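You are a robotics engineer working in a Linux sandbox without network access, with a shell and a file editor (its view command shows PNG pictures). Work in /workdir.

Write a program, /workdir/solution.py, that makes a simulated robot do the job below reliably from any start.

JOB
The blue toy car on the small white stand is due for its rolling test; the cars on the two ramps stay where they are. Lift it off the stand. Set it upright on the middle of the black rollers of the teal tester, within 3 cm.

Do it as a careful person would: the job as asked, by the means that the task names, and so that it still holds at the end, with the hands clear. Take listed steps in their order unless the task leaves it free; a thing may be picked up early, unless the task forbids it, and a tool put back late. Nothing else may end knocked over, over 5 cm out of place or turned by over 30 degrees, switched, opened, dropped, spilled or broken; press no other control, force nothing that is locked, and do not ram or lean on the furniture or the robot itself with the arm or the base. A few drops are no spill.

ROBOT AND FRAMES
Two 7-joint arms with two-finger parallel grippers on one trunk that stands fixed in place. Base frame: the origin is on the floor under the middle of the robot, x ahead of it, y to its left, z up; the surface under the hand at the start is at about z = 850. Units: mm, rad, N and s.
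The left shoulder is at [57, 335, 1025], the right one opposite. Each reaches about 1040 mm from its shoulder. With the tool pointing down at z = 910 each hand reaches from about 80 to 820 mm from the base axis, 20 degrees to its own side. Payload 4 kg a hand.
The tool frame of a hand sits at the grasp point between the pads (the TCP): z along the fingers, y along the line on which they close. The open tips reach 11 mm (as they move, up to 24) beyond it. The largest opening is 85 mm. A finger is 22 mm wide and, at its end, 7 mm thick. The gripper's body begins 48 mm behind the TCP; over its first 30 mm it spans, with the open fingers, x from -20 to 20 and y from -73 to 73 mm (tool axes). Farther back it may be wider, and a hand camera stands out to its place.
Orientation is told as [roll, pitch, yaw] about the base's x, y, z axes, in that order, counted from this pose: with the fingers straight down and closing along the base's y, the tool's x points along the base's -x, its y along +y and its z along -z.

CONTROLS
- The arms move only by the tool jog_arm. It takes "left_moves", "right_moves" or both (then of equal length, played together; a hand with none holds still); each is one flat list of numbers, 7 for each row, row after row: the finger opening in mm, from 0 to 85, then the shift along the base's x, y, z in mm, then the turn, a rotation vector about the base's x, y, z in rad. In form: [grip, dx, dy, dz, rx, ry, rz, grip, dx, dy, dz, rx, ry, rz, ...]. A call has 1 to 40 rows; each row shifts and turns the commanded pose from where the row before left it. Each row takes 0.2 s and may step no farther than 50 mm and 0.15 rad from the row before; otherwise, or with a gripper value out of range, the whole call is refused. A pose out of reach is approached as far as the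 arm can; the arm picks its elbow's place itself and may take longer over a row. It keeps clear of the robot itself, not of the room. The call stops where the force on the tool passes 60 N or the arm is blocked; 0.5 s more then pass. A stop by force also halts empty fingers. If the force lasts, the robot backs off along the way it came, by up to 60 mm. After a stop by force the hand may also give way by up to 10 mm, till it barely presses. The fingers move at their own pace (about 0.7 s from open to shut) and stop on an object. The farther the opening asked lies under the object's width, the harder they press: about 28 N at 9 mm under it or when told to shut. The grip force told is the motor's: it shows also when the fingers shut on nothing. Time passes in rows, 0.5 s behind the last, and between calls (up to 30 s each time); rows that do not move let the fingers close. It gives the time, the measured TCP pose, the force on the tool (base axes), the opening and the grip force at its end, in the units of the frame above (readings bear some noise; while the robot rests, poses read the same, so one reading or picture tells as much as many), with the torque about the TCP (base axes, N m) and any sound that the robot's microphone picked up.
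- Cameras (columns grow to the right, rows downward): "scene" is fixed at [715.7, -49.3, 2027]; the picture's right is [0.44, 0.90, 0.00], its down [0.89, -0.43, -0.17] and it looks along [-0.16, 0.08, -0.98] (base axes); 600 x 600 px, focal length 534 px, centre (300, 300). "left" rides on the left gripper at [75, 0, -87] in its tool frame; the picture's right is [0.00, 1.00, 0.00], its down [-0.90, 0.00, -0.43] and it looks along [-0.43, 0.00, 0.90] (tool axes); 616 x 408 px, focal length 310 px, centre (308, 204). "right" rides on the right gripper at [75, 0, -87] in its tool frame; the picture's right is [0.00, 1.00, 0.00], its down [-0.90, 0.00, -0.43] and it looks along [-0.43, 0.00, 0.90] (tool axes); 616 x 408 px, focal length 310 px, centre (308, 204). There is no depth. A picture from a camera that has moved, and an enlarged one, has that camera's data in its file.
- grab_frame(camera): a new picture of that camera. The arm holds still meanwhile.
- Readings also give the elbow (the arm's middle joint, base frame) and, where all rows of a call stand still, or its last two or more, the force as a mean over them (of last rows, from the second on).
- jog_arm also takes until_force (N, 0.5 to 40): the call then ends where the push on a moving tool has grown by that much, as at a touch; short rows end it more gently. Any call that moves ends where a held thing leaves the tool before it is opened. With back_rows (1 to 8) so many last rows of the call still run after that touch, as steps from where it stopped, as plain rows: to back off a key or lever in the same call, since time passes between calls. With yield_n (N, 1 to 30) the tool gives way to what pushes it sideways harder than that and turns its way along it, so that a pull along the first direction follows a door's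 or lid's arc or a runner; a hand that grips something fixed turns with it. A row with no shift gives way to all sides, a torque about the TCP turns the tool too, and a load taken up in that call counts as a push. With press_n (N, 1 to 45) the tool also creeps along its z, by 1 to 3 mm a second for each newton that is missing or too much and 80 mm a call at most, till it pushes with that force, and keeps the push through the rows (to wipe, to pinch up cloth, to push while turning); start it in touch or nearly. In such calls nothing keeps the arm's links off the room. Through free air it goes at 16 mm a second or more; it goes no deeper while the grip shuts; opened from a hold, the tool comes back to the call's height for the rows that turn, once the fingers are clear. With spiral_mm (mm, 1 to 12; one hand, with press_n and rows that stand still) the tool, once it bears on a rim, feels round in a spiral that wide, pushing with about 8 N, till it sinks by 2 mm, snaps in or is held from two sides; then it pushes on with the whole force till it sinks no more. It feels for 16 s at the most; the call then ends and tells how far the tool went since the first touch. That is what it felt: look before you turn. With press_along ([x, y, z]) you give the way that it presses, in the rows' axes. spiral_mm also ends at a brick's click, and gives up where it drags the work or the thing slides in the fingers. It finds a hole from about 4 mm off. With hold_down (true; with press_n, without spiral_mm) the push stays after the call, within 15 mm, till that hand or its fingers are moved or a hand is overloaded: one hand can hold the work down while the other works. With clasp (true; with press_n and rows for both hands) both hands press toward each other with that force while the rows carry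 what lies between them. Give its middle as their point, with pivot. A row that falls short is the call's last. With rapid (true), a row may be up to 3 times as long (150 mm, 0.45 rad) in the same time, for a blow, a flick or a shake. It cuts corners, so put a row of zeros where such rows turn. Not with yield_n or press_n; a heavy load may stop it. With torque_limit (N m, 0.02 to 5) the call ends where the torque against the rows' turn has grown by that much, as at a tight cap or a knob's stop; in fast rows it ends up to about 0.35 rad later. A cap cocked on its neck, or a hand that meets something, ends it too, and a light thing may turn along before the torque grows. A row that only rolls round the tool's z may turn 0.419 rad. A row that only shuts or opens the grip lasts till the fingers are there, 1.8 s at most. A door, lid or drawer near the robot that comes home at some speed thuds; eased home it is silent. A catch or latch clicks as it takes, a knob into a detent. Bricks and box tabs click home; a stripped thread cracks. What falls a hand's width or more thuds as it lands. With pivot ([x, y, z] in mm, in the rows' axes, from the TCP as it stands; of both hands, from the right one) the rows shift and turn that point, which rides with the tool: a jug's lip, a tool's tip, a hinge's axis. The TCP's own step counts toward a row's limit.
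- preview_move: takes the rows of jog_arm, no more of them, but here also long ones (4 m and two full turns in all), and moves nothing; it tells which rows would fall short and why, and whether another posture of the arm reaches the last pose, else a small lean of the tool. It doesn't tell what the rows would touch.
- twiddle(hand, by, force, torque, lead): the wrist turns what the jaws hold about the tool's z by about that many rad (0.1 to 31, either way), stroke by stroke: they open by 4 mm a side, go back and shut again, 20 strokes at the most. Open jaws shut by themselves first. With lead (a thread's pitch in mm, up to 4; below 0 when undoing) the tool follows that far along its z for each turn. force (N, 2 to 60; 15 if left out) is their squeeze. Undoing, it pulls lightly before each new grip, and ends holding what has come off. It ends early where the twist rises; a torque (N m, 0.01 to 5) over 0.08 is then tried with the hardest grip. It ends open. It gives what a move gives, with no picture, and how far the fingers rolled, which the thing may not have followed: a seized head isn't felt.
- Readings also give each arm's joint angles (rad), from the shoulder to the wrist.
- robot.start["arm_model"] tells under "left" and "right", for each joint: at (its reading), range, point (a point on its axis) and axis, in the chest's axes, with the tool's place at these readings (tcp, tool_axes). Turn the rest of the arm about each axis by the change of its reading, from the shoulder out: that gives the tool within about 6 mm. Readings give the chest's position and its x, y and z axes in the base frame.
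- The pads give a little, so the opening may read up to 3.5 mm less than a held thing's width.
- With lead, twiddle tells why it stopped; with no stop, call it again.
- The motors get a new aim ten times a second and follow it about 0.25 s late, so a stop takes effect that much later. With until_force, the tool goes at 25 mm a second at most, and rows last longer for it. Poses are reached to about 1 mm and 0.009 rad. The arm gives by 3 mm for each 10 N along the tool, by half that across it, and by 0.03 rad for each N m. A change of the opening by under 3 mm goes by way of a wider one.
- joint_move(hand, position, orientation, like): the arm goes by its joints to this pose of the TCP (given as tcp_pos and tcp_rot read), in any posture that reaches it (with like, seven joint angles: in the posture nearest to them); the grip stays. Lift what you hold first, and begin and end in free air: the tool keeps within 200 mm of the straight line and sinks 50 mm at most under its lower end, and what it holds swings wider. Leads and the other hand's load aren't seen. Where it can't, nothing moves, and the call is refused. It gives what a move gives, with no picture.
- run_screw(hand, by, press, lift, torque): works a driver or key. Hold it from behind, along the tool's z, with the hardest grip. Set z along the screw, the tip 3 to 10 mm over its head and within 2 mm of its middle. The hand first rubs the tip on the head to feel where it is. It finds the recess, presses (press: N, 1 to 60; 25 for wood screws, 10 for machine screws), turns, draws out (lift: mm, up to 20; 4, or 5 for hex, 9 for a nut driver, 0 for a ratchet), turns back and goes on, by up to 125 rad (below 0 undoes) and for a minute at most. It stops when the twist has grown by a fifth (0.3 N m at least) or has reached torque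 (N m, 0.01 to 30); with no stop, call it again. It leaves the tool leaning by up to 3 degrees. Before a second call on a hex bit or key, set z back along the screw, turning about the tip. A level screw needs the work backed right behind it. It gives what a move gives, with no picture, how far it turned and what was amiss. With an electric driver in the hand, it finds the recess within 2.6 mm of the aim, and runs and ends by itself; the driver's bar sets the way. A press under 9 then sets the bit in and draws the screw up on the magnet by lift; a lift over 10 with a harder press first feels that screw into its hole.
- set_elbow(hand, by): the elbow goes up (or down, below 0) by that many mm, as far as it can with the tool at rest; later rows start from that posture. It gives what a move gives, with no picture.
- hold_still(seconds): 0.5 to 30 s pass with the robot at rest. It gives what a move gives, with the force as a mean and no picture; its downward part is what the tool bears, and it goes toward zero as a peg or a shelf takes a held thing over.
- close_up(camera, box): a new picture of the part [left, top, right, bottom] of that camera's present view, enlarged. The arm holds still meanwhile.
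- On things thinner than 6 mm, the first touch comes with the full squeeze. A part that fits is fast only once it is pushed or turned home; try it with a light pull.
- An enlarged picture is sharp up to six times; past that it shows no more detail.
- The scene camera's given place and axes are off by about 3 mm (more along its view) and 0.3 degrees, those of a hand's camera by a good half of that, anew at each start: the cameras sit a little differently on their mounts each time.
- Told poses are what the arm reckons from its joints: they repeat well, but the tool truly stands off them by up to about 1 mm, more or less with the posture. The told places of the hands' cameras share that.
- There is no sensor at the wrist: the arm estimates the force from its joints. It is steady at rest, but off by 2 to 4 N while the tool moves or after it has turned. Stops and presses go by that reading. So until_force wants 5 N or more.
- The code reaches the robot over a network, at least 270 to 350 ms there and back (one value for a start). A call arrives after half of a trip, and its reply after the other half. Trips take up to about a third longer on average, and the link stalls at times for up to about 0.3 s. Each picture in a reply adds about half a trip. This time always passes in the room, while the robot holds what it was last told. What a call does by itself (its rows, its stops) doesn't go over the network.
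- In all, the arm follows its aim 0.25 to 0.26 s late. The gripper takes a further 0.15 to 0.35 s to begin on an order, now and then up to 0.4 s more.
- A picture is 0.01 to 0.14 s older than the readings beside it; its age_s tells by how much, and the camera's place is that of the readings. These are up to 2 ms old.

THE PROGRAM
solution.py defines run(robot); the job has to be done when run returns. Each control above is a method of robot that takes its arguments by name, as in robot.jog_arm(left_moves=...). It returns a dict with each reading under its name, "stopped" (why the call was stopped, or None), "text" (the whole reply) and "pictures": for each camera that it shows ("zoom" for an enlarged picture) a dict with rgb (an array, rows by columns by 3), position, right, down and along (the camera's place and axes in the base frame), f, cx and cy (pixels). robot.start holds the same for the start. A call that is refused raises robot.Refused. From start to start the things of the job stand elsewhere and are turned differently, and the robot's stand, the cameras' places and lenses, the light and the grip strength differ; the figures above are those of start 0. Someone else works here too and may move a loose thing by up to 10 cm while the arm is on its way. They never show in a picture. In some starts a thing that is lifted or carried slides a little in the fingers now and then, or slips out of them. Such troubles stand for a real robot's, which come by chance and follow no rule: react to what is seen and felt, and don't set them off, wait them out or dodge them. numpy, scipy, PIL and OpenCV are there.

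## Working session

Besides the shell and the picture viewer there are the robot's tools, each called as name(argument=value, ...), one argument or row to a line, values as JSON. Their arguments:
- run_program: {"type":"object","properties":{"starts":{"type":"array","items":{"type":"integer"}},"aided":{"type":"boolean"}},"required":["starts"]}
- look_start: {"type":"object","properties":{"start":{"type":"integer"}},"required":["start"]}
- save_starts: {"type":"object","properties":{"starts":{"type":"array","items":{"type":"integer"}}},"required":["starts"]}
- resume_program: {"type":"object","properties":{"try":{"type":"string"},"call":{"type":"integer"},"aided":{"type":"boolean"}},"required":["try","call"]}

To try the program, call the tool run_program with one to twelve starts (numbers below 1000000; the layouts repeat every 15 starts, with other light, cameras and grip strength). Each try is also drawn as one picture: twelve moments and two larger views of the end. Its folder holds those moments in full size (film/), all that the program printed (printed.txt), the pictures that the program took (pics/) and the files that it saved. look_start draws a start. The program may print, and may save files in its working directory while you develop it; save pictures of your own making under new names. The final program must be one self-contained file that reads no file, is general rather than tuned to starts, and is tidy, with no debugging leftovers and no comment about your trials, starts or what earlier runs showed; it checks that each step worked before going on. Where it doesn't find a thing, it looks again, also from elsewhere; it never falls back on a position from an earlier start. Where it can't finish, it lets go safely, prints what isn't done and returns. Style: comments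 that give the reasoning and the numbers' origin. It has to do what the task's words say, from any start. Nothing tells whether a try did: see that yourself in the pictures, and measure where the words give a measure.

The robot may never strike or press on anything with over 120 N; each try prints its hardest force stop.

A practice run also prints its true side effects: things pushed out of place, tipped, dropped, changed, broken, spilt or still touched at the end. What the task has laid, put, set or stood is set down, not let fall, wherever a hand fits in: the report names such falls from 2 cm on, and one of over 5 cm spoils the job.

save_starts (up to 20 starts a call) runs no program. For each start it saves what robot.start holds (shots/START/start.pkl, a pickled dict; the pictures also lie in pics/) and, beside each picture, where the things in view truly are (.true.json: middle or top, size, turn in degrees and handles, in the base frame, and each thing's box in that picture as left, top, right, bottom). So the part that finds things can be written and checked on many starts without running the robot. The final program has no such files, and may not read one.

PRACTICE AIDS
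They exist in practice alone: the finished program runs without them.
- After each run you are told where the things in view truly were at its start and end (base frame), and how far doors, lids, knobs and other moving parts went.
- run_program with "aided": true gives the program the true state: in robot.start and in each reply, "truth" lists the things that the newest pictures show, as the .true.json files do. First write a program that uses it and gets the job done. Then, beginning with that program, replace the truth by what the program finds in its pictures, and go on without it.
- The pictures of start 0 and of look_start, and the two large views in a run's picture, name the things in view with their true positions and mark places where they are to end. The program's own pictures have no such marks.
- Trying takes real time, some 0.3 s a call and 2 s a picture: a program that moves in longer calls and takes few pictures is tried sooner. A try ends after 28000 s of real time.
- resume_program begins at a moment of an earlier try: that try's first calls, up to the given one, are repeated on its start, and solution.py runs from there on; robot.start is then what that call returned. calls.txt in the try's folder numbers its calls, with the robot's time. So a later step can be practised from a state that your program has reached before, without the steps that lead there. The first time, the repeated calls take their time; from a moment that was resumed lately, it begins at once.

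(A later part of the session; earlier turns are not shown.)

```bash
cd /workdir && ls dev && wc -l dev/main.py && sed -n 1,330p dev/main.py
```

```text
D.pkl
V.pkl
a.png
aid.py
b.png
carmodel.npy
cmp.py
col.py
crops.py
data.py
ds.py
ev.py
evf.py
fall.py
fall2.py
fall3.py
fing.py
fitmodel.py
fittester.py
head.py
m0.png
m1.png
m2.png
main.py
main_v1.py
main_v2.py
main_v3.py
main_v4.py
mont.py
off2.py
offline.py
recm.py
refit.py
resume.py
stage.py
stage2.py
stage3.py
stand.py
stand2.py
t.py
tr.sh
trace.py
why.py
888 dev/main.py
"""Move the blue toy car from its stand onto the rollers of the teal tester.

The scene camera finds the car and the tester roughly; the working hand's camera then measures
them by fitting their shapes to their coloured outlines. The hand grips the car across its doors,
checks by eye how it hangs in the fingers, sets it down by touch and looks at the result.

Poses are 4 x 4 matrices in the base frame. Lengths are in mm, angles in degrees unless named.
"""
from collections import namedtuple
from itertools import product

import cv2
import numpy as np
from numpy.linalg import inv, norm
from scipy import ndimage, optimize
from scipy.spatial.transform import Rotation


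class GiveUp(Exception):
    """The job cannot go on; the message tells why."""


# ---------------------------------------------------------------------------------------- poses

def shift(x, y, z):
    pose = np.eye(4)
    pose[:3, 3] = x, y, z
    return pose


def turn(x=0.0, y=0.0, z=0.0):
    """The turn by this rotation vector."""
    pose = np.eye(4)
    pose[:3, :3] = cv2.Rodrigues(np.radians([x, y, z]))[0]
    return pose


def place(pose):
    return pose[:3, 3]


def carried(pose, points):
    """Points given in the frame of a pose, in the base frame."""
    return np.asarray(points, float) @ pose[:3, :3].T + place(pose)


def heading(pose):
    return np.degrees(np.arctan2(pose[1, 0], pose[0, 0]))


def tilt(pose):
    return np.degrees(np.arccos(np.clip(pose[2, 2], -1, 1)))


def at_height(pose, z):
    return shift(0, 0, z - pose[2, 3]) @ pose


def levelled(pose):
    return shift(*place(pose)) @ turn(z=heading(pose))


def way(start, end):
    """The shift and the rotation vector (rad) from one pose to another, in base axes."""
    spin = Rotation.from_matrix(end[:3, :3] @ start[:3, :3].T).as_rotvec()
    return place(end) - place(start), spin


def close_to(a, b, mm, degrees):
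    step, spin = way(a, b)
    return norm(step) < mm and np.degrees(norm(spin)) < degrees


def leaning(lean):
    """The tool with its fingers down, leant so that they point toward +x."""
    return turn(y=180 - lean)


def backed_off(tool, distance):
    return tool @ shift(0, 0, -distance)


# --------------------------------------------------------------------------------------- shapes

def ring(front, rear, half_width, z_front, z_rear, corner_x, corner_y):
    """Points round a rectangle with rounded corners; a few such rings span a convex body."""
    arc = np.linspace(0, np.pi / 2, 7)
    return np.vstack([
        np.c_[x - outward * corner_x * (1 - np.cos(arc)),
              side * (half_width - corner_y * (1 - np.sin(arc))), np.full(len(arc), z)]
        for x, z, outward in ((front, z_front, -1), (rear, z_rear, 1)) for side in (-1, 1)])


BENCH_Z = 850  # given; only a first guess for the fits, which measure heights themselves

# The car, 164 x 84 x 54, as triangulated from pictures. Origin in the middle of the body, x toward
# the rear, z up.
ROOF = np.vstack([ring(-4.2, 37, 28.4, 26.6, 24.4, 12, 5),
                  ring(-5.2, 40.3, 28.1, 29.4, 28.8, 12, 6)])
CAR = np.vstack([ring(-81.4, 82.2, 38.4, -23.1, -24.5, 17, 23),
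                 ring(-80.9, 80.6, 39.7, -6.7, 3.3, 15, 21),
                 ring(-78.2, 80.6, 40.7, -2.1, -0.6, 21, 18),
                 ring(-64, 58.8, 32.2, 8.3, 17.2, 13, 15), ROOF])
SCREWS = np.array([[-32.9, 0, 11.2], [24.1, 0, 30.3]])  # the red heads on bonnet and roof
FLOOR = np.array(list(product((-75.6, 79.3), (-28.3, 28.3), [-25])))
SILLS = np.array(list(product((-29, 30), (-38, 38), [-25])))
TYRE = np.array([(16 * np.cos(a), y, 16 * np.sin(a))
                 for y, a in product((-4.5, 4.5), np.radians(np.arange(0, 360, 22.5)))])

# Each part with its colour and the side from which it shows in front of the body.
BLUE, YELLOW, BLACK = 1, 2, 3
PARTS = [(CAR, BLUE, (0, 0, 0)), (ROOF, YELLOW, (0, 0, 1)),
         (FLOOR, BLACK, (0, 0, -1)), (SILLS, BLACK, (0, 0, -1))]
PARTS += [(TYRE + (x, 37 * side, -18), BLACK, (0, side, -1))
          for x, side in product((-49.3, 50.7), (-1, 1))]
WHOLE_CAR = np.vstack([shape for shape, _, _ in PARTS])

# The ways in which the car comes to rest: on its wheels, on the tyres' flanks, on a shoulder and
# the roof's edge, or on the roof and the bonnet.
AT_REST = [turn(x=roll) for roll in (0, 90, -90, 116, -116)] + [turn(y=-22) @ turn(x=180)]

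# The tester's teal housing and rails, measured likewise. Origin on the deck in the middle of the
# rollers, x away from the buttons. Each axle of the car has a pair of rollers, 50 from the middle.
TESTER = np.vstack([ring(-195, 98.3, 67.4, -33, -33, 4, 4),
                    ring(-195, 98.3, 67.4, -18, -18, 4, 4),
                    ring(-97, 98, 65, 8, 8, 3, 3)])
DECK_HEIGHT = 49  # over the bench
TESTER_TOP = 17   # the blocks on the rails, over the deck
SEAT_HEIGHT = 35  # the car's origin over the deck, with its wheels between the rollers

# Opposite corners of boxes that the gripper keeps out of. The stand's is about the car on it.
TESTER_BOX = np.array([(-198, -70, -60), (101, 70, 9)])
STAND_BOX = np.array([(-93, -47, -80), (93, 47, -24)])

# The hand camera's given mount: its right, down and viewing axes and its place in the tool frame.
MOUNT = shift(75, 0, -87.2) @ turn(y=-25.5) @ turn(z=90)

# Edges of an open finger pad that the hand camera sees against the room, in the tool frame: from,
# to, outward. The pad is 22 wide and 7 thick and ends 11 beyond the TCP, with rounded corners.
PAD_EDGES = [((10.2, 44, 9.1), (10.2, 48.5, 9.1), (0, 0, 1)),
             ((7, 42.6, 11.3), (-6, 42.6, 11.3), (0, 0, 1)),
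             ((-11, 42.6, 5), (-11, 42.6, -5), (-1, 0, 0)),
             ((-11, 42.6, -7), (-11, 42.6, -20), (-1, 0, 0))]


def standing_on(car, z):
    """The car moved up or down so that its lowest point is at this height."""
    return shift(0, 0, z - carried(car, WHOLE_CAR)[:, 2].min()) @ car


def gripper(opening):
    """The outer corners of the fingertips, knuckles, camera and wrist, in the tool frame."""
    half = opening / 2
    tip = 11 + (85 - opening) / 3  # the tips swing outward as they close
    corners = [(11, half + 7, tip), (-11, half + 7, tip), (20, half + 31, -48),
               (-20, half + 31, -48), (100, 22, -80), (47, 47, -130), (-47, 47, -130)]
    return np.vstack([corners, np.multiply(corners, [1, -1, 1])])


# --------------------------------------------------------------------------------------- seeing

# An outline is described by how far it extends in each of these directions of the picture. That
# depends only on its convex hull, so windows, wheel arches and highlights do not matter.
DIRECTIONS = np.array([[np.cos(a), np.sin(a)] for a in np.radians(np.arange(0, 360, 7.5))])


def patches(mask, least=12):
    """The pixels (column, row) of each connected patch, largest first, specks left out."""
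    mask = cv2.morphologyEx(mask.astype(np.uint8), cv2.MORPH_CLOSE, np.ones((3, 3)))
    mask = cv2.morphologyEx(mask, cv2.MORPH_OPEN, np.ones((3, 3)))
    labels, _ = ndimage.label(mask)
    found = [np.c_[columns, rows] for rows, columns
             in ndimage.value_indices(labels, ignore_value=0).values() if len(rows) >= least]
    return sorted(found, key=len, reverse=True)


class View:
    """A picture, its camera, and its patches of the colours that matter."""

    def __init__(self, picture):
        self.camera = shift(*picture["position"])
        self.camera[:3, :3] = Rotation.from_matrix(
            np.c_[picture["right"], picture["down"], picture["along"]]).as_matrix()
        self.focal = picture["f"]
        self.centre = np.array([picture["cx"], picture["cy"]]) - 0.5  # to pixel middles
        self.size = np.array(picture["rgb"].shape[1::-1])

        # The pale bench fills most of the bright part of any view. Dividing by its colour takes
        # out the camera's cast and exposure.
        rgb = cv2.GaussianBlur(picture["rgb"].astype(np.float32), (0, 0), 0.7)
        high, low = rgb.max(2), rgb.min(2)
        pale = (low > 0.68 * high) & (high < 250) & (high > 0.5 * np.percentile(high, 95))
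        white = np.median(rgb[pale], axis=0) if pale.any() else np.float32(200)
        hue, colour, self.light = cv2.split(cv2.cvtColor(rgb / white, cv2.COLOR_RGB2HSV))

        # The paint then has the hue 209, the tester 190 and the roof 46.
        lit = self.light > 0.22
        blue = lit & (hue > 200) & (hue < 222) & (colour > 0.45)
        yellow = lit & (hue > 32) & (hue < 70) & (colour > 0.28)
        black = (self.light < 0.5) & (colour < 0.3)
        self.colours = np.select([blue, yellow, black], [BLUE, YELLOW, BLACK]).astype(np.uint8)
        self.blue, self.yellow = patches(blue), patches(yellow)
        self.teal = patches(lit & (hue > 170) & (hue < 200) & (colour > 0.22))
        self.red = patches(lit & ((hue > 335) | (hue < 12)) & (colour > 0.4))
        self.bare = (self.light > 0.5) & (colour < 0.2)  # the bench, also in soft shadow

    def project(self, points):
        local = (points - place(self.camera)) @ self.camera[:3, :3]
        return self.centre + self.focal * local[..., :2] / np.maximum(local[..., 2:], 1)

    def on_level(self, pixels, z):
        """Where the rays of these pixels come down to a height; far off if they never do."""
        rays = np.c_[(pixels - self.centre) / self.focal, np.ones(len(pixels))]
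        rays = rays @ self.camera[:3, :3].T
        return place(self.camera) + rays * (z - self.camera[2, 3]) / np.minimum(rays[:, 2:], -0.01)

    def pixel_size(self, point):
        return max((point - place(self.camera)) @ self.camera[:3, 2], 1) / self.focal

    def inside(self, pixels):
        return ((pixels > 2) & (pixels < self.size - 3)).all(axis=-1)

    def extents(self, pixels):
        """How far the pixels extend in each direction, and where the frame does not cut them."""
        along = pixels @ DIRECTIONS.T
        return along.max(0), self.inside(pixels[along.argmax(0)])

    def within(self, found, points, margin):
        """Those patches whose middle lies in the outline of these points, give or take mm."""
        hull = cv2.convexHull(self.project(points).astype(np.float32))
        limit = -margin / self.pixel_size(points.mean(0))
        return [p for p in found if cv2.pointPolygonTest(hull, tuple(p.mean(0)), True) > limit]

    def clipped(self, found, points, margin):
        """The parts of patches that lie in the outline of these points, give or take mm."""
        hull = cv2.convexHull(self.project(points).round().astype(np.int32))
        rim = int(2 * margin / self.pixel_size(points.mean(0))) + 1
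        region = cv2.fillConvexPoly(np.zeros(self.light.shape, np.uint8), hull, 1)
        region = cv2.polylines(region, [hull], True, 1, rim) > 0
        kept = [pixels[region[pixels[:, 1], pixels[:, 0]]] for pixels in found]
        return [pixels for pixels in kept if len(pixels)]


def fit(view, guess, slack, outlines, marks=()):
    """The pose at which shapes best match their pixels, and the misfit (about 1 if they do).

    outlines pairs each shape with its pixels; marks are points that show as red spots. slack says
    how far the guess may be off: along its x, y and z, then about them.
    """
    seen = [(shape, *view.extents(cv2.convexHull(pixels.astype(np.int32))[:, 0]))
            for shape, pixels in outlines]
    noise = 0.7 + 0.4 / view.pixel_size(place(guess))  # px: blur, plus 0.4 mm for the shapes
    spots = []

    def moved(by):
        return guess @ shift(*by[:3]) @ turn(*by[3:])

    def gaps(pose):
        found = [2 * (view.project(carried(pose, mark)) - spot) for mark, spot in spots]
        for shape, extents, whole in seen:
            expected, visible = view.extents(view.project(carried(pose, shape)))
            found.append((expected - extents - 0.3) * (whole & visible))  # 0.3: a pixel's rim
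        return np.concatenate(found) / noise

    def residuals(by, tolerance):
        gap = gaps(moved(by))  # gaps beyond the tolerance count less: a finger may hide a part
        return np.r_[gap / (1 + (gap / tolerance) ** 2) ** 0.35, by / slack]

    by = optimize.least_squares(residuals, np.zeros(6), x_scale=slack, args=[8], max_nfev=30).x
    for mark in marks:
        expected = view.project(carried(moved(by), mark))
        middles = [(p.min(0) + p.max(0)) / 2 for p in view.red]
        spots += [(mark, spot) for spot in middles  # a screw's head has a radius of 4.5
                  if norm(spot - expected) * view.pixel_size(place(guess)) < 4.5][:1]
    by = optimize.least_squares(residuals, by, x_scale=slack, args=[1.5], max_nfev=30).x
    gap = np.abs(gaps(moved(by)))
    gap = gap[gap > 0]
    return moved(by), np.minimum(gap, 10).mean() if len(gap) >= 12 else np.inf


def long_axis(points):
    """The heading in which points on a level spread most."""
    x, y = np.linalg.eigh(np.cov(points[:, :2].T))[1][:, 1]
    return np.degrees(np.arctan2(y, x))


STANDING = 60   # tilted by more than this, the car's paint no longer shows its outline
GOOD_FIT = 2.0  # outlines that miss by twice their noise on average belong to something else
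ALIKE = 0.6     # windows, hubs and lamps are not drawn; they take up to a third of the pixels
LEVEL = np.array([30, 30, 10, 0.1, 0.1, 20])    # slack of a thing that stands level
ANYHOW = np.array([30, 30, 15, 15, 15, 20])     # of one that may be propped up
GRIPPED = np.array([10, 0.5, 10, 0.2, 3, 0.2])  # flat pads let a thing only slide and pitch


def fit_tester(view, guess):
    """The tester's pose near a guess, or None."""
    pose = guess
    for margin in (40, 10):  # the black blocks cut the teal rails into several patches
        parts = view.within(view.teal, carried(pose, TESTER), margin)
        if not parts:
            return None
        pose, misfit = fit(view, pose, LEVEL, [(TESTER, np.vstack(parts))])

    def brightness(x, z):
        spots = view.project(carried(pose, [(x, y, z) for y in range(-30, 31, 10)]))
        return np.median(ndimage.map_coordinates(view.light, spots.T[::-1], order=1))

    # The outline is much the same either way round. The four rollers settle it: they are about a
    # quarter as bright as the deck between them, the teal nearly two thirds.
    black = max(brightness(x, -1) for x in (-63, -37, 37, 63)) < 0.5 * brightness(0, 0)
    return pose if misfit < GOOD_FIT and black else None


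def find_tester(view):
    """The tester's pose anywhere in a view, or None."""
    z = BENCH_Z + DECK_HEIGHT
    parts = [view.on_level(patch, z) for patch in view.teal]
    for part in parts[:3]:
        # No part is farther from another than the housing is long.
        points = np.vstack([p for p in parts if norm(p.mean(0) - part.mean(0)) < 290])
        for flip in (0, 180):  # most of the teal is at the end with the buttons
            guess = shift(*points.mean(0)) @ turn(z=long_axis(points) + flip) @ shift(85, 0, 0)
            pose = fit_tester(view, guess)
            if pose is not None:
                return pose
    return None


def fit_car(view, guess, slack, margins):
    """The car's pose near a guess, and its misfit.
```

```bash
cd /workdir && sed -n 330,660p dev/main.py
```

```text
    """The car's pose near a guess, and its misfit.

    A spare roof on the bench may adjoin the car's own in the picture. So each round of the fit
    counts yellow only within its margin of where the roof is expected.
    """
    pose = guess
    for margin in margins:
        body = view.within(view.blue, carried(pose, CAR), 3)
        if not body:
            return pose, np.inf
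        expected = carried(pose, ROOF)
        roof = view.within(view.clipped(view.yellow, expected, margin), expected, margin / 3)
        outlines = [(CAR, np.vstack(body + roof))] + ([(ROOF, np.vstack(roof))] if roof else [])
        pose, misfit = fit(view, pose, slack, outlines, SCREWS)
    return pose, misfit


def compare(view, car):
    """Draw the car at a pose: how many pixels it covers, and which share shows each colour right."""
    eye, drawn = place(inv(car) @ view.camera), np.zeros_like(view.colours)
    for shape, colour, _ in sorted(PARTS, key=lambda part: (eye - part[0].mean(0)) @ part[2]):
        hull = cv2.convexHull((16 * view.project(carried(car, shape))).astype(np.int32))
        cv2.fillConvexPoly(drawn, hull, colour, shift=4)  # in sixteenths of a pixel
    wanted, seen = drawn[drawn > 0], view.colours[drawn > 0]
    return len(wanted), np.bincount(wanted[wanted == seen], minlength=4) / max(len(wanted), 1)


def match_car(view, guesses):
    """The best of some poses, once each is slid and turned on its level to match the colours.

    The best is that whose right pixels outnumber the wrong ones by most. This is coarser than a
    fit of the outline, but shadows and things beside the car do not mislead it.
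    """
    def cost(pose):
        covered, shares = compare(view, pose)
        return covered * (0.5 - shares.sum())

    def settle(pose, step):
        def slid(by):
            return levelled(pose) @ shift(*by[:2], 0) @ turn(z=by[2]) @ inv(levelled(pose)) @ pose

        options = {"initial_simplex": step * np.eye(4, 3), "xatol": step / 20, "fatol": np.inf}
        return slid(optimize.minimize(lambda by: cost(slid(by)), np.zeros(3), method="Nelder-Mead",
                                      bounds=[(-3 * step, 3 * step)] * 3, options=options).x)

    return settle(min((settle(guess, 15) for guess in guesses), key=cost), 4)


def looks_right(view, car, colour):
    """Whether the picture agrees with the car's drawing, this colour included.

    Windows, hubs and lamps are not drawn and take up to a third of the pixels. Of the roof from
    the side, or of the paint from below, 6 % or more still show.
    """
    _, shares = compare(view, car)
    return shares.sum() > 0.6 and shares[colour] > 0.03


def fit_standing_car(view, guesses):
    """The pose of a car that stands more or less upright near one of the guesses, or None."""
    fits = [fit_car(view, match_car(view, [guess]), ANYHOW, (6, 3, 2)) for guess in guesses]
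    # The body alone fits either way round, so the roof has to be there.
    fits = [(pose, misfit) for pose, misfit in fits
            if misfit < GOOD_FIT and tilt(pose) < STANDING and looks_right(view, pose, YELLOW)]
    if not fits:
        return None
    # One view tells tilt less well than place, so a more level pose wins if it fits about as well.
    pose, misfit = min(fits, key=lambda found: found[1] + tilt(found[0]) / 30)
    level, level_misfit = fit_car(view, levelled(pose), LEVEL, [3])
    return level if level_misfit < misfit + 0.15 else pose


def fit_fallen_car(view, guess):
    """The pose of a car that lies on the bench along a guess, on its side or roof, or None."""
    pose = match_car(view, [standing_on(levelled(guess) @ turn(z=flip) @ attitude, BENCH_Z)
                            for attitude, flip in product(AT_REST, (0, 180))])
    return pose if tilt(pose) > STANDING and looks_right(view, pose, BLUE) else None


def find_car(view, near=None):
    """The pose of the car that stands alone, or None: those on the ramps stand in close rows.

    Without near, the whole car has to stand in view. With near, a pose at which it was last seen,
    it may lie in any way within 300 of that, as it will after being moved by 10 cm or a fall.
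    """
    z = BENCH_Z + 50
    blue = [view.on_level(patch, z) for patch in view.blue]
    areas = [len(points) * view.pixel_size(points.mean(0)) ** 2 for points in blue]
    cars = [points.mean(0) for points, area in zip(blue, areas) if area > 1200]  # a tenth of one
    for patch, points, area in zip(view.blue, blue, areas):
        distances = [norm(other - points.mean(0)) for other in cars]
        if area < 200 or any(170 < distance < 260 for distance in distances):
            continue
        if not (view.inside(patch).all() if near is None else norm(points.mean(0) - place(near)) < 300):
            continue
        # Of a fallen car only the bumpers may show blue; no two parts are over a car's length apart.
        points = np.vstack([p for p in blue if norm(p.mean(0) - points.mean(0)) < 170])
        along = turn(z=long_axis(points))
        local = carried(inv(along), points)
        guess = along @ shift(*(local.min(0) + local.max(0)) / 2)
        pose = fit_standing_car(view, [guess, guess @ turn(z=180)])
        if pose is None and near is not None:
            pose = fit_fallen_car(view, guess)
        if pose is not None:
            return pose
    return None


def find_free_spots(view):
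    """Bare places on the bench with room for the car in any heading: its half diagonal is 92."""
    bare = cv2.medianBlur(view.bare.astype(np.uint8), 5)
    room = ndimage.distance_transform_edt(np.pad(bare, 1))[1:-1, 1:-1]
    room *= (view.camera[2, 3] - BENCH_Z) / view.focal
    return view.on_level(np.argwhere(room > 115)[:, ::-1], BENCH_Z)


def mount_error(view, brightest):
    """How far a hand's camera sits off its given mount, in tool axes.

    The open fingers clear the car by 2 a side, and the mount is off by as much. But the pads' place
    on the tool is known: the true mount is the one that puts their edges where dark meets bright.
    """
    tool = view.camera @ inv(MOUNT)
    points, normals = [], []
    for edge in PAD_EDGES:
        for side in (-1, 1):
            start, end, outward = np.array(edge) * [1, side, 1]
            a, b, out = view.project(carried(tool, [start, end, start + outward]))
            normal = np.array([a[1] - b[1], b[0] - a[0]]) / norm(b - a)
            points += list(np.linspace(start, end, 7))
            normals += [normal * np.sign(normal @ (out - a))] * 7
    points, normals = np.array(points), np.array(normals)

    def contrast(errors, span):
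        pixels = view.project(carried(tool, points - errors[..., None, :]))
        outer, inner = (ndimage.map_coordinates(brightest, (pixels + s * normals).T[::-1], order=1)
                        for s in (span, -span))
        return (outer - inner).mean(0)

    grid = np.mgrid[-7:8, -7:8, -7:8].reshape(3, -1).T  # four times the usual error
    rough = grid[contrast(grid, 2).argmax()]
    return optimize.minimize(lambda error: -contrast(error, 1), rough, method="Nelder-Mead",
                             options={"initial_simplex": rough + 0.7 * np.eye(4, 3)}).x


# --------------------------------------------------------------------------------------- moving

OPEN, SHUT = 85, 0
MAX_ROWS = 40    # of one call
ROW_TURN = 0.1   # rad; 0.15 are allowed
FAST, STEADY, SLOW = 35, 22, 5  # mm a row: in free air, with the car, feeling for a touch
TRAVEL_Z = BENCH_Z + 240  # fingertips clear the bench's tallest thing, a screwdriver of 213
ELBOW_Z = TRAVEL_Z + 100  # so does the forearm, 100 thick, which sinks by 70 as the hand goes in
WRIST, WRIST_REACH = 310, 730  # the given reach of 1040, split at the wrist as in the arm's model


class Hand:
    """One arm with its gripper and camera."""

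    def __init__(self, robot, side):
        self.robot, self.side = robot, side
        self.outward = 1 if side == "left" else -1
        self.shoulder = shift(57, 335 * self.outward, 1025)  # given
        self.opening = OPEN
        self.pose = self._read(robot.start)
        self.brightest = View(robot.start["pictures"][side]).light
        self.mount_error = np.zeros(3)

    def _read(self, reply):
        """Note the fingers' width and the elbow's height, and return the measured pose."""
        self.width = reply[f"{self.side}_grip_width"]
        self.elbow_z = reply[f"{self.side}_elbow"][2]
        roll, pitch, yaw = np.degrees(reply[f"{self.side}_tcp_rot"])
        return (shift(*reply[f"{self.side}_tcp_pos"])
                @ turn(z=yaw) @ turn(y=pitch) @ turn(x=roll) @ leaning(0))

    def _moves(self, rows):
        return {f"{self.side}_moves": [float(v) for row in rows for v in (self.opening, *row)]}

    def _legs(self, poses):
        return [np.concatenate(way(a, b)) for a, b in zip((self.pose, *poses), poses)]

    def bearing(self, pose):
        """The heading from the shoulder to a pose."""
        x, y, _ = place(pose) - place(self.shoulder)
        return np.degrees(np.arctan2(y, x))

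    def is_long_enough(self, *poses):
        return all(norm(way(self.shoulder, backed_off(p, WRIST))[0]) < WRIST_REACH for p in poses)

    def route(self, target, *onward):
        """A way to a pose from which the arm can go on through further ones, or None.

        Longer ways lead over everything on the bench. If the wrist would meet its stop, it first
        rolls a third of a turn, so that it then goes the other way round.
        """
        start, end = (at_height(p, max(p[2, 3], TRAVEL_Z)) for p in (self.pose, target))
        for roll in (0, 120, -120):
            path = [start, start @ turn(z=roll), end, target]
            if roll == 0 and close_to(start, end, 120, 30):
                path = [target]
            reply = self.robot.preview_move(**self._moves(self._legs([*path, *onward])))
            if "fall short" not in reply["text"]:
                return path
        return None

    def travel(self, target):
        path = self.route(target)
        return path is not None and self.move(*path)

    def move(self, *poses, step=FAST, **options):
        """Go through the poses in straight lines; tell whether the hand got to the last."""
        rows = []
        for leg in self._legs(poses):
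            count = int(max(norm(leg[:3]) / step, norm(leg[3:]) / ROW_TURN)) + 1
            rows += [leg / count] * count
        for first in range(0, len(rows), MAX_ROWS):
            reply = self.robot.jog_arm(**self._moves(rows[first:first + MAX_ROWS]), **options)
            if reply["stopped"]:
                break
        measured = self._read(reply)
        arrived = not reply["stopped"] and close_to(measured, poses[-1], 5, 3)
        self.pose = poses[-1] if arrived else measured  # the next rows count from here
        return arrived

    def park(self):
        """Swing out to the hand's own side, away from the work and the scene camera's view."""
        if self.bearing(self.pose) * self.outward < 15:
            spot = self.shoulder @ turn(z=20 * self.outward) @ shift(300, 0, 0)
            if not self.travel(at_height(spot, TRAVEL_Z + 40) @ leaning(0)):
                print(f"The {self.side} hand did not get all the way aside.")

    def keep_elbow_up(self):
        """Raise a low elbow; tell whether it is up, which a much twisted wrist does not allow."""
        if self.elbow_z < ELBOW_Z:
            self._read(self.robot.set_elbow(hand=self.side, by=ELBOW_Z + 50 - self.elbow_z))
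        return self.elbow_z >= ELBOW_Z

    def set_fingers(self, opening):
        self.opening = opening
        self._read(self.robot.jog_arm(**self._moves([np.zeros(6)])))

    def holds_something(self):
        return self.opening == SHUT and self.width > 25  # half of the car's thinnest way

    def look(self):
        """A new view from this hand, with the camera's mount corrected."""
        view = View(self.robot.grab_frame(camera=self.side)["pictures"][self.side])
        # Counting the next move from this very reading cancels the arm's own error of place.
        self.pose = view.camera @ inv(MOUNT)
        if self.width > OPEN - 0.5:
            # Only the fingers stay dark in all views, so dark things behind them drop out.
            self.brightest = np.maximum(self.brightest, view.light)
            self.mount_error = mount_error(view, np.minimum(self.brightest, 1))
        view.camera = self.pose @ shift(*self.mount_error) @ MOUNT
        return view


# ------------------------------------------------------------------------------------- gripping

# The tool's pose in the car's frame, the car's width there, the fingers' opening around it, and
# the rolls about its long axis with which the car can be put down from this grip.
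Grip = namedtuple("Grip", "pose width opening rolls")

# Leans of the tool, from the nose's side if above 0. Straight down, the tester is out of reach;
# past 40, the gripper's body meets the car.
LEANS = (30, 40, 15, -30, -40, -15, 0)


def grips(car):
    """The ways to hold the car from the side that is up, the best first."""
    roll = 90 * round(np.degrees(np.arctan2(car[2, 1], car[2, 2])) / 90)

    def around(middle, width, opening, leans, rolls):
        """Grips with the middle of the pads' last 22 at this point, the camera on either side."""
        swing = (OPEN - width) / 3
        for lean, flip in product(leans, (0, 180)):
            pose = shift(*middle) @ turn(x=-roll) @ leaning(lean) @ turn(z=flip + 180 * (lean < 0))
            yield Grip(backed_off(pose, swing), width, opening, rolls)

    if roll == 0:
        # Across the doors, as deep as the stand's lips allow, since the car may slide. From the
        # rear the gripper's body leans over the roof, so the pads stay farther back and higher.
        yield from around((0, 0, -7), 81, OPEN, LEANS[:3], [0])
        yield from around((10, 0, -3), 81, OPEN, LEANS[3:], [0])
        # Across the cabin the fingers need no room beside the car, and can lean more for reach.
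        yield from around((15, 0, 27), 58, 72, LEANS + (55, -55), [0])
    elif abs(roll) == 90:
        # Across roof and floor. Within 55 of upright, the car settles on its wheels.
        yield from around((10, 12 * np.sign(roll), 3), 56, 80, LEANS, [38 * np.sign(roll)])
    else:
        # From its roof it gets as far as its side, once tipped by more than 40.
        yield from around((0, 0, -19), 81, OPEN, LEANS, [132, -132])


# -------------------------------------------------------------------------------------- the job

CLEARANCE = 20  # under the carried tyres, enough for the car to slide a little
OVERVIEW = 170  # this far back from its grip, the hand sees the car even if it was moved
HOVER = 50      # this far back, the fingertips are just over the car's shoulders
COMMON_REACH = (660, 0, BENCH_Z)  # both arms just get here with the tool upright
ATTEMPTS = 20   # the car may slip out several times running, and a fallen one takes a few moves


class Job:
    def __init__(self, robot):
        self.robot = robot
        self.first_view = View(robot.start["pictures"]["scene"])
        self.hands = [Hand(robot, "right"), Hand(robot, "left")]
        self.hand = self.hands[0]
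        self.tester = None
        self.car = None     # where it was last seen
        self.stand = None   # where it was first gripped
        self.held = None    # its pose in the tool's frame while it is gripped
        self.blocked = []   # tool poses at which a grip has failed

    def do(self):
        self.tester = self.search("the tester", find_tester, self.first_view)
        self.car = self.search("the car on the stand", find_car, self.first_view)
        if self.tester[1, 3] > 0:
            self.hands.reverse()
        self.use(self.hands[0])
        self.measure_tester()
        for _ in range(ATTEMPTS):
            self.move_car()
            self.let_go()
            self.locate_car()
            if self.car_is_seated():
                off = norm(place(inv(self.tester) @ self.car)[:2])
                print(f"Done: the car stands on the rollers, {off:.0f} mm from their middle.")
                return
```

```bash
cd /workdir && sed -n 660,1100p dev/main.py
```

```text
                return
            print("The car is not on the rollers yet; going on from where it is now.")
        raise GiveUp(f"{ATTEMPTS} attempts failed")

    def use(self, hand):
        self.hand = hand
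        for other in self.hands:
            if other is not hand:
                other.park()

    # Looking.

    def scene_view(self):
        return View(self.robot.grab_frame(camera="scene")["pictures"]["scene"])

    def search(self, name, find, *views_at_hand):
        """Look for a thing from above, then so with the arms aside, then with the hand."""
        def views():
            yield from views_at_hand
            yield self.scene_view()
            for hand in self.hands:
                hand.park()
            yield self.scene_view()
            for bearing in (0, 25, 50):
                swung = self.hand.shoulder @ turn(z=-bearing * self.hand.outward)
                if self.hand.travel(at_height(swung @ shift(560, 0, 0), TRAVEL_Z) @ leaning(15)):
                    yield self.hand.look()

        for view in views():
            pose = find(view)
            if pose is not None:
                return pose
        raise GiveUp(f"{name} is nowhere to be seen")

    def look_closer(self, point, bearing, find):
        """What the hand finds round a point, which it sees above its fingers; or None."""
        for back, lean in ((105, 15), (130, 22), (160, 30)):
            tool = shift(*point) @ turn(z=bearing) @ shift(-back, 0, 0) @ leaning(lean)
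            if self.hand.travel(at_height(tool, TRAVEL_Z)):
                pose = find(self.hand.look())
                if pose is not None:
                    return pose
        return None

    def measure_tester(self):
        """The rails leave the car 8 a side, less than the scene camera may be off: look closer."""
        rough = self.tester
        middle = carried(rough, (TESTER.min(0) + TESTER.max(0)) / 2)
        along = (heading(rough) + 90) % 180 - 90
        self.tester = self.look_closer(middle, along, lambda view: fit_tester(view, rough))
        if self.tester is None:
            raise GiveUp("the hand's camera does not see the tester's rollers free")

    def locate_car(self):
        """Find the car anew; it may have been moved or have fallen since the last look."""
        view, last = self.hand.look(), self.car
        if tilt(last) > STANDING:
            pose = fit_fallen_car(view, last)
        else:  # a car that was let go aslant will have settled on its wheels
            pose = fit_standing_car(view, [last] if tilt(last) < 10 else [last, levelled(last)])
        if pose is None:
            rough = self.search("the car", lambda other: find_car(other, last))
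            pose = self.look_closer(place(rough), self.hand.bearing(rough),
                                    lambda other: find_car(other, rough))
            pose = rough if pose is None else pose
        self.car = pose

    def locate_held_car(self):
        """See how the car hangs in the fingers."""
        view = self.hand.look()
        self.car = self.hand.pose @ self.held
        # The cars on the ramps show right behind this one, which slides out along the fingers.
        # What is left of them beside its cabin doubles the misfit.
        slid = self.hand.pose @ shift(0, 0, 20) @ self.held
        room = np.vstack([carried(self.car, CAR), carried(slid, CAR)])
        view.blue, view.yellow = (view.clipped(found, room, 4) for found in (view.blue, view.yellow))
        pose, misfit = fit_car(view, self.car, GRIPPED, (20, 4))
        if misfit < 2 * GOOD_FIT:
            self.car, self.held = pose, inv(self.hand.pose) @ pose

    def car_is_seated(self):
        """Level, in line and with the wheels down between the rollers: far inside the 3 cm."""
        car = inv(self.tester) @ self.car
        x, y, z = place(car)
        in_line = abs(car[1, 0]) < np.sin(np.radians(10))
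        return np.hypot(x, y) < 12 and abs(z - SEAT_HEIGHT) < 6 and tilt(car) < 6 and in_line

    # Planning.

    def on_bench(self, car):
        return standing_on(car, self.tester[2, 3] - DECK_HEIGHT)

    def aloft(self, car):
        """The car just high enough to pass over the tester, so that it cannot fall far."""
        return standing_on(car, self.tester[2, 3] + TESTER_TOP + CLEARANCE)

    def has_room(self, car, grip):
        """Whether the gripper, on its way to this grip, misses the bench, tester and stand."""
        points = np.vstack([carried(backed_off(car @ grip.pose, back), gripper(grip.opening))
                            for back in (0, 15, 30, HOVER)])
        for frame, (low, high) in ((self.tester, TESTER_BOX), (self.stand, STAND_BOX)):
            if frame is not None:
                local = carried(inv(frame), points)
                if ((low < local) & (local < high)).all(axis=1).any():
                    return False
        return points[:, 2].min() > self.tester[2, 3] - DECK_HEIGHT + 5

    def seats(self, grip):
        """The car's poses on the rollers, either way round, if this grip holds it upright."""
        seat = self.tester @ shift(0, 0, SEAT_HEIGHT)
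        return [seat, seat @ turn(z=180)] if 0 in grip.rolls else []

    def stopovers(self, grip):
        """Poses on a free spot that both arms reach; first those in line with the tester."""
        spots = find_free_spots(self.first_view)
        nearest = spots[np.argsort(norm(spots - COMMON_REACH, axis=1))[:1]]
        return [self.on_bench(shift(*spot) @ turn(z=heading(self.tester) + yaw + flip) @ turn(x=roll))
                for spot, yaw, flip, roll
                in product(nearest, (0, 30, -30, 60, -60), (0, 180), grip.rolls)]

    def plan(self):
        """A hand, a grip and a goal: the rollers if possible, else a stopover for a better grip."""
        for goals, hand, grip in product((self.seats, self.stopovers), self.hands, grips(self.car)):
            tool = self.car @ grip.pose
            failed = [other for other in self.blocked if norm(way(tool, other)[0]) < 20]
            if len(failed) >= 3 or any(close_to(tool, other, 20, 5) for other in failed):
                continue
            picking = [backed_off(tool, OVERVIEW), tool, self.aloft(self.car) @ grip.pose]
            if not (hand.is_long_enough(*picking) and self.has_room(self.car, grip)):
                continue
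            for goal in goals(grip):
                placing = [self.aloft(goal) @ grip.pose, goal @ grip.pose]
                if hand.is_long_enough(*placing) and self.has_room(goal, grip):
                    self.use(hand)
                    path = hand.route(*picking, *placing)
                    if path is not None:
                        return path, grip, goal
        raise GiveUp("neither hand finds a way to grip and move the car")

    # Handling.

    def move_car(self):
        """Take the car to its next goal; break off as soon as a step has not worked."""
        path, grip, goal = self.plan()
        hand, planned = self.hand, self.car
        if hand.move(*path) and hand.keep_elbow_up():
            self.locate_car()
            if not (close_to(self.car, planned, 40, 20) and self.has_room(self.car, grip)):
                return
            if self.pick(grip):
                self.blocked = []
                if self.carry(grip, goal):
                    self.set_down(goal)
                return
        self.blocked.append(self.car @ grip.pose)

    def pick(self, grip):
        """Line up over the car by eye and grip it; tell whether the fingers hold it as meant."""
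        hand = self.hand
        hand.opening = grip.opening
        for _ in range(4):
            if not hand.move(backed_off(self.car @ grip.pose, HOVER), step=STEADY):
                return False
            self.locate_car()
            hover = backed_off(self.car @ grip.pose, HOVER)
            if not close_to(hand.pose, hover, 20, 15):
                return False
            # The doors leave the fingers 2 a side, so the sideways error has to be small.
            if abs((inv(hover) @ hand.pose)[1, 3]) < 1.0 and close_to(hand.pose, hover, 4, 2):
                break
        # 8 N is twice what the force reading is off by in motion.
        hand.move(hover, self.car @ grip.pose, step=SLOW, until_force=8)
        if not close_to(hand.pose, self.car @ grip.pose, 6, 3):
            return False
        hand.set_fingers(SHUT)
        self.held = inv(grip.pose)
        if self.stand is None:
            self.stand = self.car
        return abs(hand.width - grip.width) < 8

    def carry(self, grip, goal):
        """Lift the car and bring it over its goal; tell whether it is there, still well held."""
        hand = self.hand
        for below in (self.car, goal):
            arrived = hand.move(self.aloft(below) @ inv(self.held), step=STEADY)
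            self.car = hand.pose @ self.held
            if not arrived or abs(hand.width - grip.width) >= 8:
                return False
            if 0 in grip.rolls:  # a fallen car needs no exact place; touch will do for it
                self.locate_held_car()
        return True

    def set_down(self, goal):
        """Lower the car until something bears it; aiming a little too deep makes sure of that."""
        hand = self.hand
        for depth in (4, 8, 12, 16):
            before, target = hand.pose, shift(0, 0, -depth) @ goal @ inv(self.held)
            free = hand.move(at_height(target, before[2, 3]), target, step=SLOW, until_force=6)
            self.car = hand.pose @ self.held
            # A stop well above the goal may be an error of the force reading; a real one repeats.
            borne = self.car[2, 3] < goal[2, 3] + 5 or close_to(before, hand.pose, 3, 3)
            if (borne and not free) or not hand.holds_something():
                break
        self.held = None

    def let_go(self):
        """Open the fingers, though never on a car in mid-air, and draw back to see the car."""
        hand = self.hand
        if self.held is not None and hand.holds_something():
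            self.set_down(self.on_bench(hand.pose @ self.held))
        self.held = None
        if hand.holds_something():
            hand.set_fingers(min(hand.width + 14, OPEN))
        distance = OVERVIEW - (inv(hand.pose) @ self.car)[2, 3]
        if distance > 30 and hand.pose[2, 3] < TRAVEL_Z - 30:
            hand.move(backed_off(hand.pose, min(distance, OVERVIEW)), step=STEADY)
        if hand.opening != OPEN:
            hand.set_fingers(OPEN)
        hand.keep_elbow_up()


def run(robot):
    job = Job(robot)
    try:
        job.do()
    except (GiveUp, robot.Refused) as reason:
        if job.hand.opening != OPEN:
            job.let_go()
        print(f"Not done: the car is not set on the rollers ({reason}).")
```

```bash
cd /workdir && cat dev/why.py; echo ------; cat dev/stage3.py; echo ------; cat dev/trace.py; echo -----; cat dev/aid.py; echo ----; cat dev/tr.sh; ls; ls tries 2>/dev/null | tail -20
```

```text
import sys,pickle,json; sys.path.insert(0,'dev')
from main import *
from ds import pic
run=sys.argv[1]; x,y=float(sys.argv[2]),float(sys.argv[3])
class R:
    start={'pictures':{c:pic(f'runs/{run}/pics/000_{c}.png') for c in('scene','left','right')}}
    for h in('left','right'): start.update({h+'_grip_width':85,h+'_tcp_rot':[0,0,0],h+'_tcp_pos':[300,0,1100]})
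j=Job(R); j.tester=shift(x,y,899); j.stand=shift(x-198,y+307,915)@turn(z=55); j.car=[r['T'] for r in pickle.load(open(f'runs/{run}/rec.pkl','rb')) if r['T'] is not None][-1]
print(len(find_free_spots(j.first_view)))
for g in grips(j.car):
    tool=j.car@g.pose; pk=[backed_off(tool,170),tool,j.aloft(j.car)@g.pose]
    print(g.width,tool[:3,2].round(2),tool[:3,0].round(1),'room',j.has_room(j.car,g),[h.side[0] for h in j.hands if h.is_long_enough(*pk)],[(int(j.has_room(c,g)),''.join(h.side[0] for h in j.hands if h.is_long_enough(j.aloft(c)@g.pose,c@g.pose))) for c in j.seats(g)+j.stopovers(g)])
------

# ---- development: let the car fall at points of its way, to practise picking it up again
USE_TRUTH=False; RANGE=(.08,.88); DROPS=7
def _true(self):
    for r in _rec[::-1][:3]:
        if r['T'] is not None: return r['T']
def _do(self):
    self.tester = self.search("the tester", find_tester, self.first_view)
    self.car = self.search("the car on the stand", find_car, self.first_view)
    self.use(self.hands[0]); self.measure_tester()
    rng=np.random.default_rng(int(self.robot.start['pictures']['scene']['rgb'].sum()))
    carry=Job.carry
    def state():
        T=_true(self); q=inv(self.tester)@self.car
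        e='?' if T is None else '' if close_to(T,self.car,7,4) else f" ERR{norm(way(T,self.car)[0]):.0f}/{np.degrees(norm(way(T,self.car)[1])):.0f}"
        return ('ok' if self.car_is_seated() else f"{','.join(str(int(v)) for v in place(q))} h{heading(q):.0f} t{tilt(q):.0f}")+e
    for f in rng.uniform(*RANGE,DROPS):
        def drop(self,grip,goal):
            h=self.hand; a=self.aloft(self.stand); b=self.aloft(goal)
            if abs(heading(b))>90: a=a@turn(z=180)
            a=a@grip.pose; b=b@grip.pose
            h.move(self.aloft(self.car)@grip.pose,a)
            if h.holds_something():
                leg=np.concatenate(way(a,b))/17; k=int(round(f*17)); rows=[]
                for i in range(k+5): rows+=[85 if k<=i<k+2 else 0,*(leg*(i<17))]
                r=self.robot.jog_arm(**{h.side+'_moves':[float(v) for v in rows]}); h.pose=h._read(r); h.set_fingers(0)
            self.car=h.pose@self.held
            return False
        _log.append(f'DROP {f}'); Job.carry=drop; self.move_car(); Job.carry=carry; w=self.hand.width; self.let_go(); self.locate_car(); line=[state()]
        try:
            for n in range(7):
                if self.car_is_seated(): break
                self.move_car(); self.let_go(); self.locate_car(); line.append(state())
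        finally: print(f"{f:.2f} w{w:.0f}",' > '.join(line))
        if not self.car_is_seated(): return
Job.do=_do
------


# ---- development trace
_log=[]
def _p(P): return None if P is None else f"{np.round(place(P),1).tolist()} h{heading(P):.1f} t{tilt(P):.1f}"
def _wrap(cls,name,after):
    f=getattr(cls,name)
    def g(self,*a,**k):
        r=f(self,*a,**k); _log.append(f"  {name}: {r if isinstance(r,(bool,np.bool_)) else ''} {after(self)}"); return r
    setattr(cls,name,g)
_wrap(Job,'locate_car',lambda s:_p(s.car)); _wrap(Job,'measure_tester',lambda s:_p(s.tester)+str(s.hand.mount_error.round(1)))
_wrap(Job,'locate_held_car',lambda s:f"{_p(s.car)} held {None if s.held is None else np.round(place(s.held),1)}")
_plan=Job.plan
def _plan2(self):
    r=_plan(self); g=r[1]; _log.append(f"  PLAN {self.hand.side} w{g.width} z{g.pose[:3,2].round(2)} x{g.pose[:3,0].round(2)} legs{len(r[0])} goal {_p(r[2])}"); return r
Job.plan=_plan2
class _R:
    def __init__(s,r): s.r=r; s.start=r.start; s.Refused=r.Refused; s.n=0
    def __getattr__(s,n):
        def g(**k):
            r=getattr(s.r,n)(**k); s.n+=1; s.last=r
            if n in('jog_arm','joint_move','set_elbow'):
                h=k.get('hand') or ('left' if 'left_moves' in k else 'right')
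                ex=[l for l in r['text'].split('\n') if not l.startswith(('left','right','chest','time_s','hardest','stops so'))]
                _log.append(f"{s.n} {r['time_s']} {h[0]} {'ELB ' if n=='set_elbow' else ''}{r[h+'_tcp_pos']} {r[h+'_tcp_rot']} F{r[h+'_contact_force']} w{r[h+'_grip_width']} g{r[h+'_grip_force']} e{r[h+'_elbow'][2]:.0f} q{np.round(r[h+'_joint angles'],1).tolist()} {[e[:130] for e in ex] or ''}")
            elif n=='preview_move' and 'short' in r['text']: _log.append(f"{s.n} {r['text'][:150]}")
            elif n=='grab_frame' and 'truth' in r: _log.append(f"{s.n} truth {[(t['centre'],t['yaw']+90,t['tilt']) for t in r['truth'] if t['name']=='toy car' and t['centre'][1]<520]}")
            return r
        return g
_run=run
def run(robot):
    try: _run(_R(robot))
    finally: open('trace.txt','w').write('\n'.join(_log)+'\n')
-----

# ---- development: true pose of the car, views recorded
import pickle as _pk
_TP={'toy car':(0,0,0),'front right wheel':(-49.3,37,-18),'front left wheel':(-49.3,-37,-18),'rear right wheel':(50.7,37,-18),'rear left wheel':(50.7,-37,-18),'car roof':(17.7,0,26.5),'roof screw':(23.7,0,27.3),'bonnet screw':(-33,0,8)}
def true_pose(truth):
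    c=[t for t in truth if t['name']=='toy car' and t['centre'][1]<520]
    if not c: return None
    P=[(_TP[t['name']],t['centre']) for t in truth if t['name'] in _TP and abs(norm(np.subtract(t['centre'],c[0]['centre']))-norm(_TP[t['name']]))<4]
    if len(P)<3: return None
    a,b=map(np.array,zip(*P)); R=Rotation.align_vectors(b-b.mean(0),a-a.mean(0))[0].as_matrix(); T=shift(*(b.mean(0)-R@a.mean(0))); T[:3,:3]=R; return T
_rec=[]; USE_TRUTH=True
_look=Hand.look
def _look2(self):
    v=_look(self); r=self.robot.last
    if 'truth' in r: _rec.append(dict(pic=r['pictures'][self.side],camera=v.camera,T=true_pose(r['truth']),width=self.width,opening=self.opening,tool=self.pose))
    return v
Hand.look=_look2
_sv=Job.scene_view
def _sv2(self):
    v=_sv(self); r=self.robot.last
    if 'truth' in r: _rec.append(dict(pic=r['pictures']['scene'],camera=v.camera,T=true_pose(r['truth']),width=None,opening=85,tool=None))
    return v
Job.scene_view=_sv2
_lc=Job.locate_car
def _lc2(self):
    if not USE_TRUTH: return _lc(self)
    self.hand.look()
    if _rec[-1]['T'] is None or (tilt(_rec[-1]['T'])>45 and self.hand.pose[2,3]>1000): T=_rec[-1]['T']; self.scene_view(); T=_rec[-1]['T'] if T is None else T
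    else: T=_rec[-1]['T']
    if T is None: raise GiveUp('no truth')
    moved=not close_to(self.car,T,20,15); self.car=T
    if moved and tilt(T)>45: self.look_closer(place(T),self.hand.bearing(T),lambda v:T)
Job.locate_car=_lc2
_run0=run
def run(robot):
    try: _run0(robot)
    finally: _pk.dump(_rec,open('rec.pkl','wb'))
----
#!/bin/bash
sed -E "s/ \[\"right joints.*//; s/ \[\"left joints.*//; s/ g[0-9.]+ / /; s/the commanded pose.*//; s/\([a-z]+ hand\)//" runs/$1/trace.txt | cut -c1-${2:-175}
dev
pics
runs
shots
solution.py
start0
```

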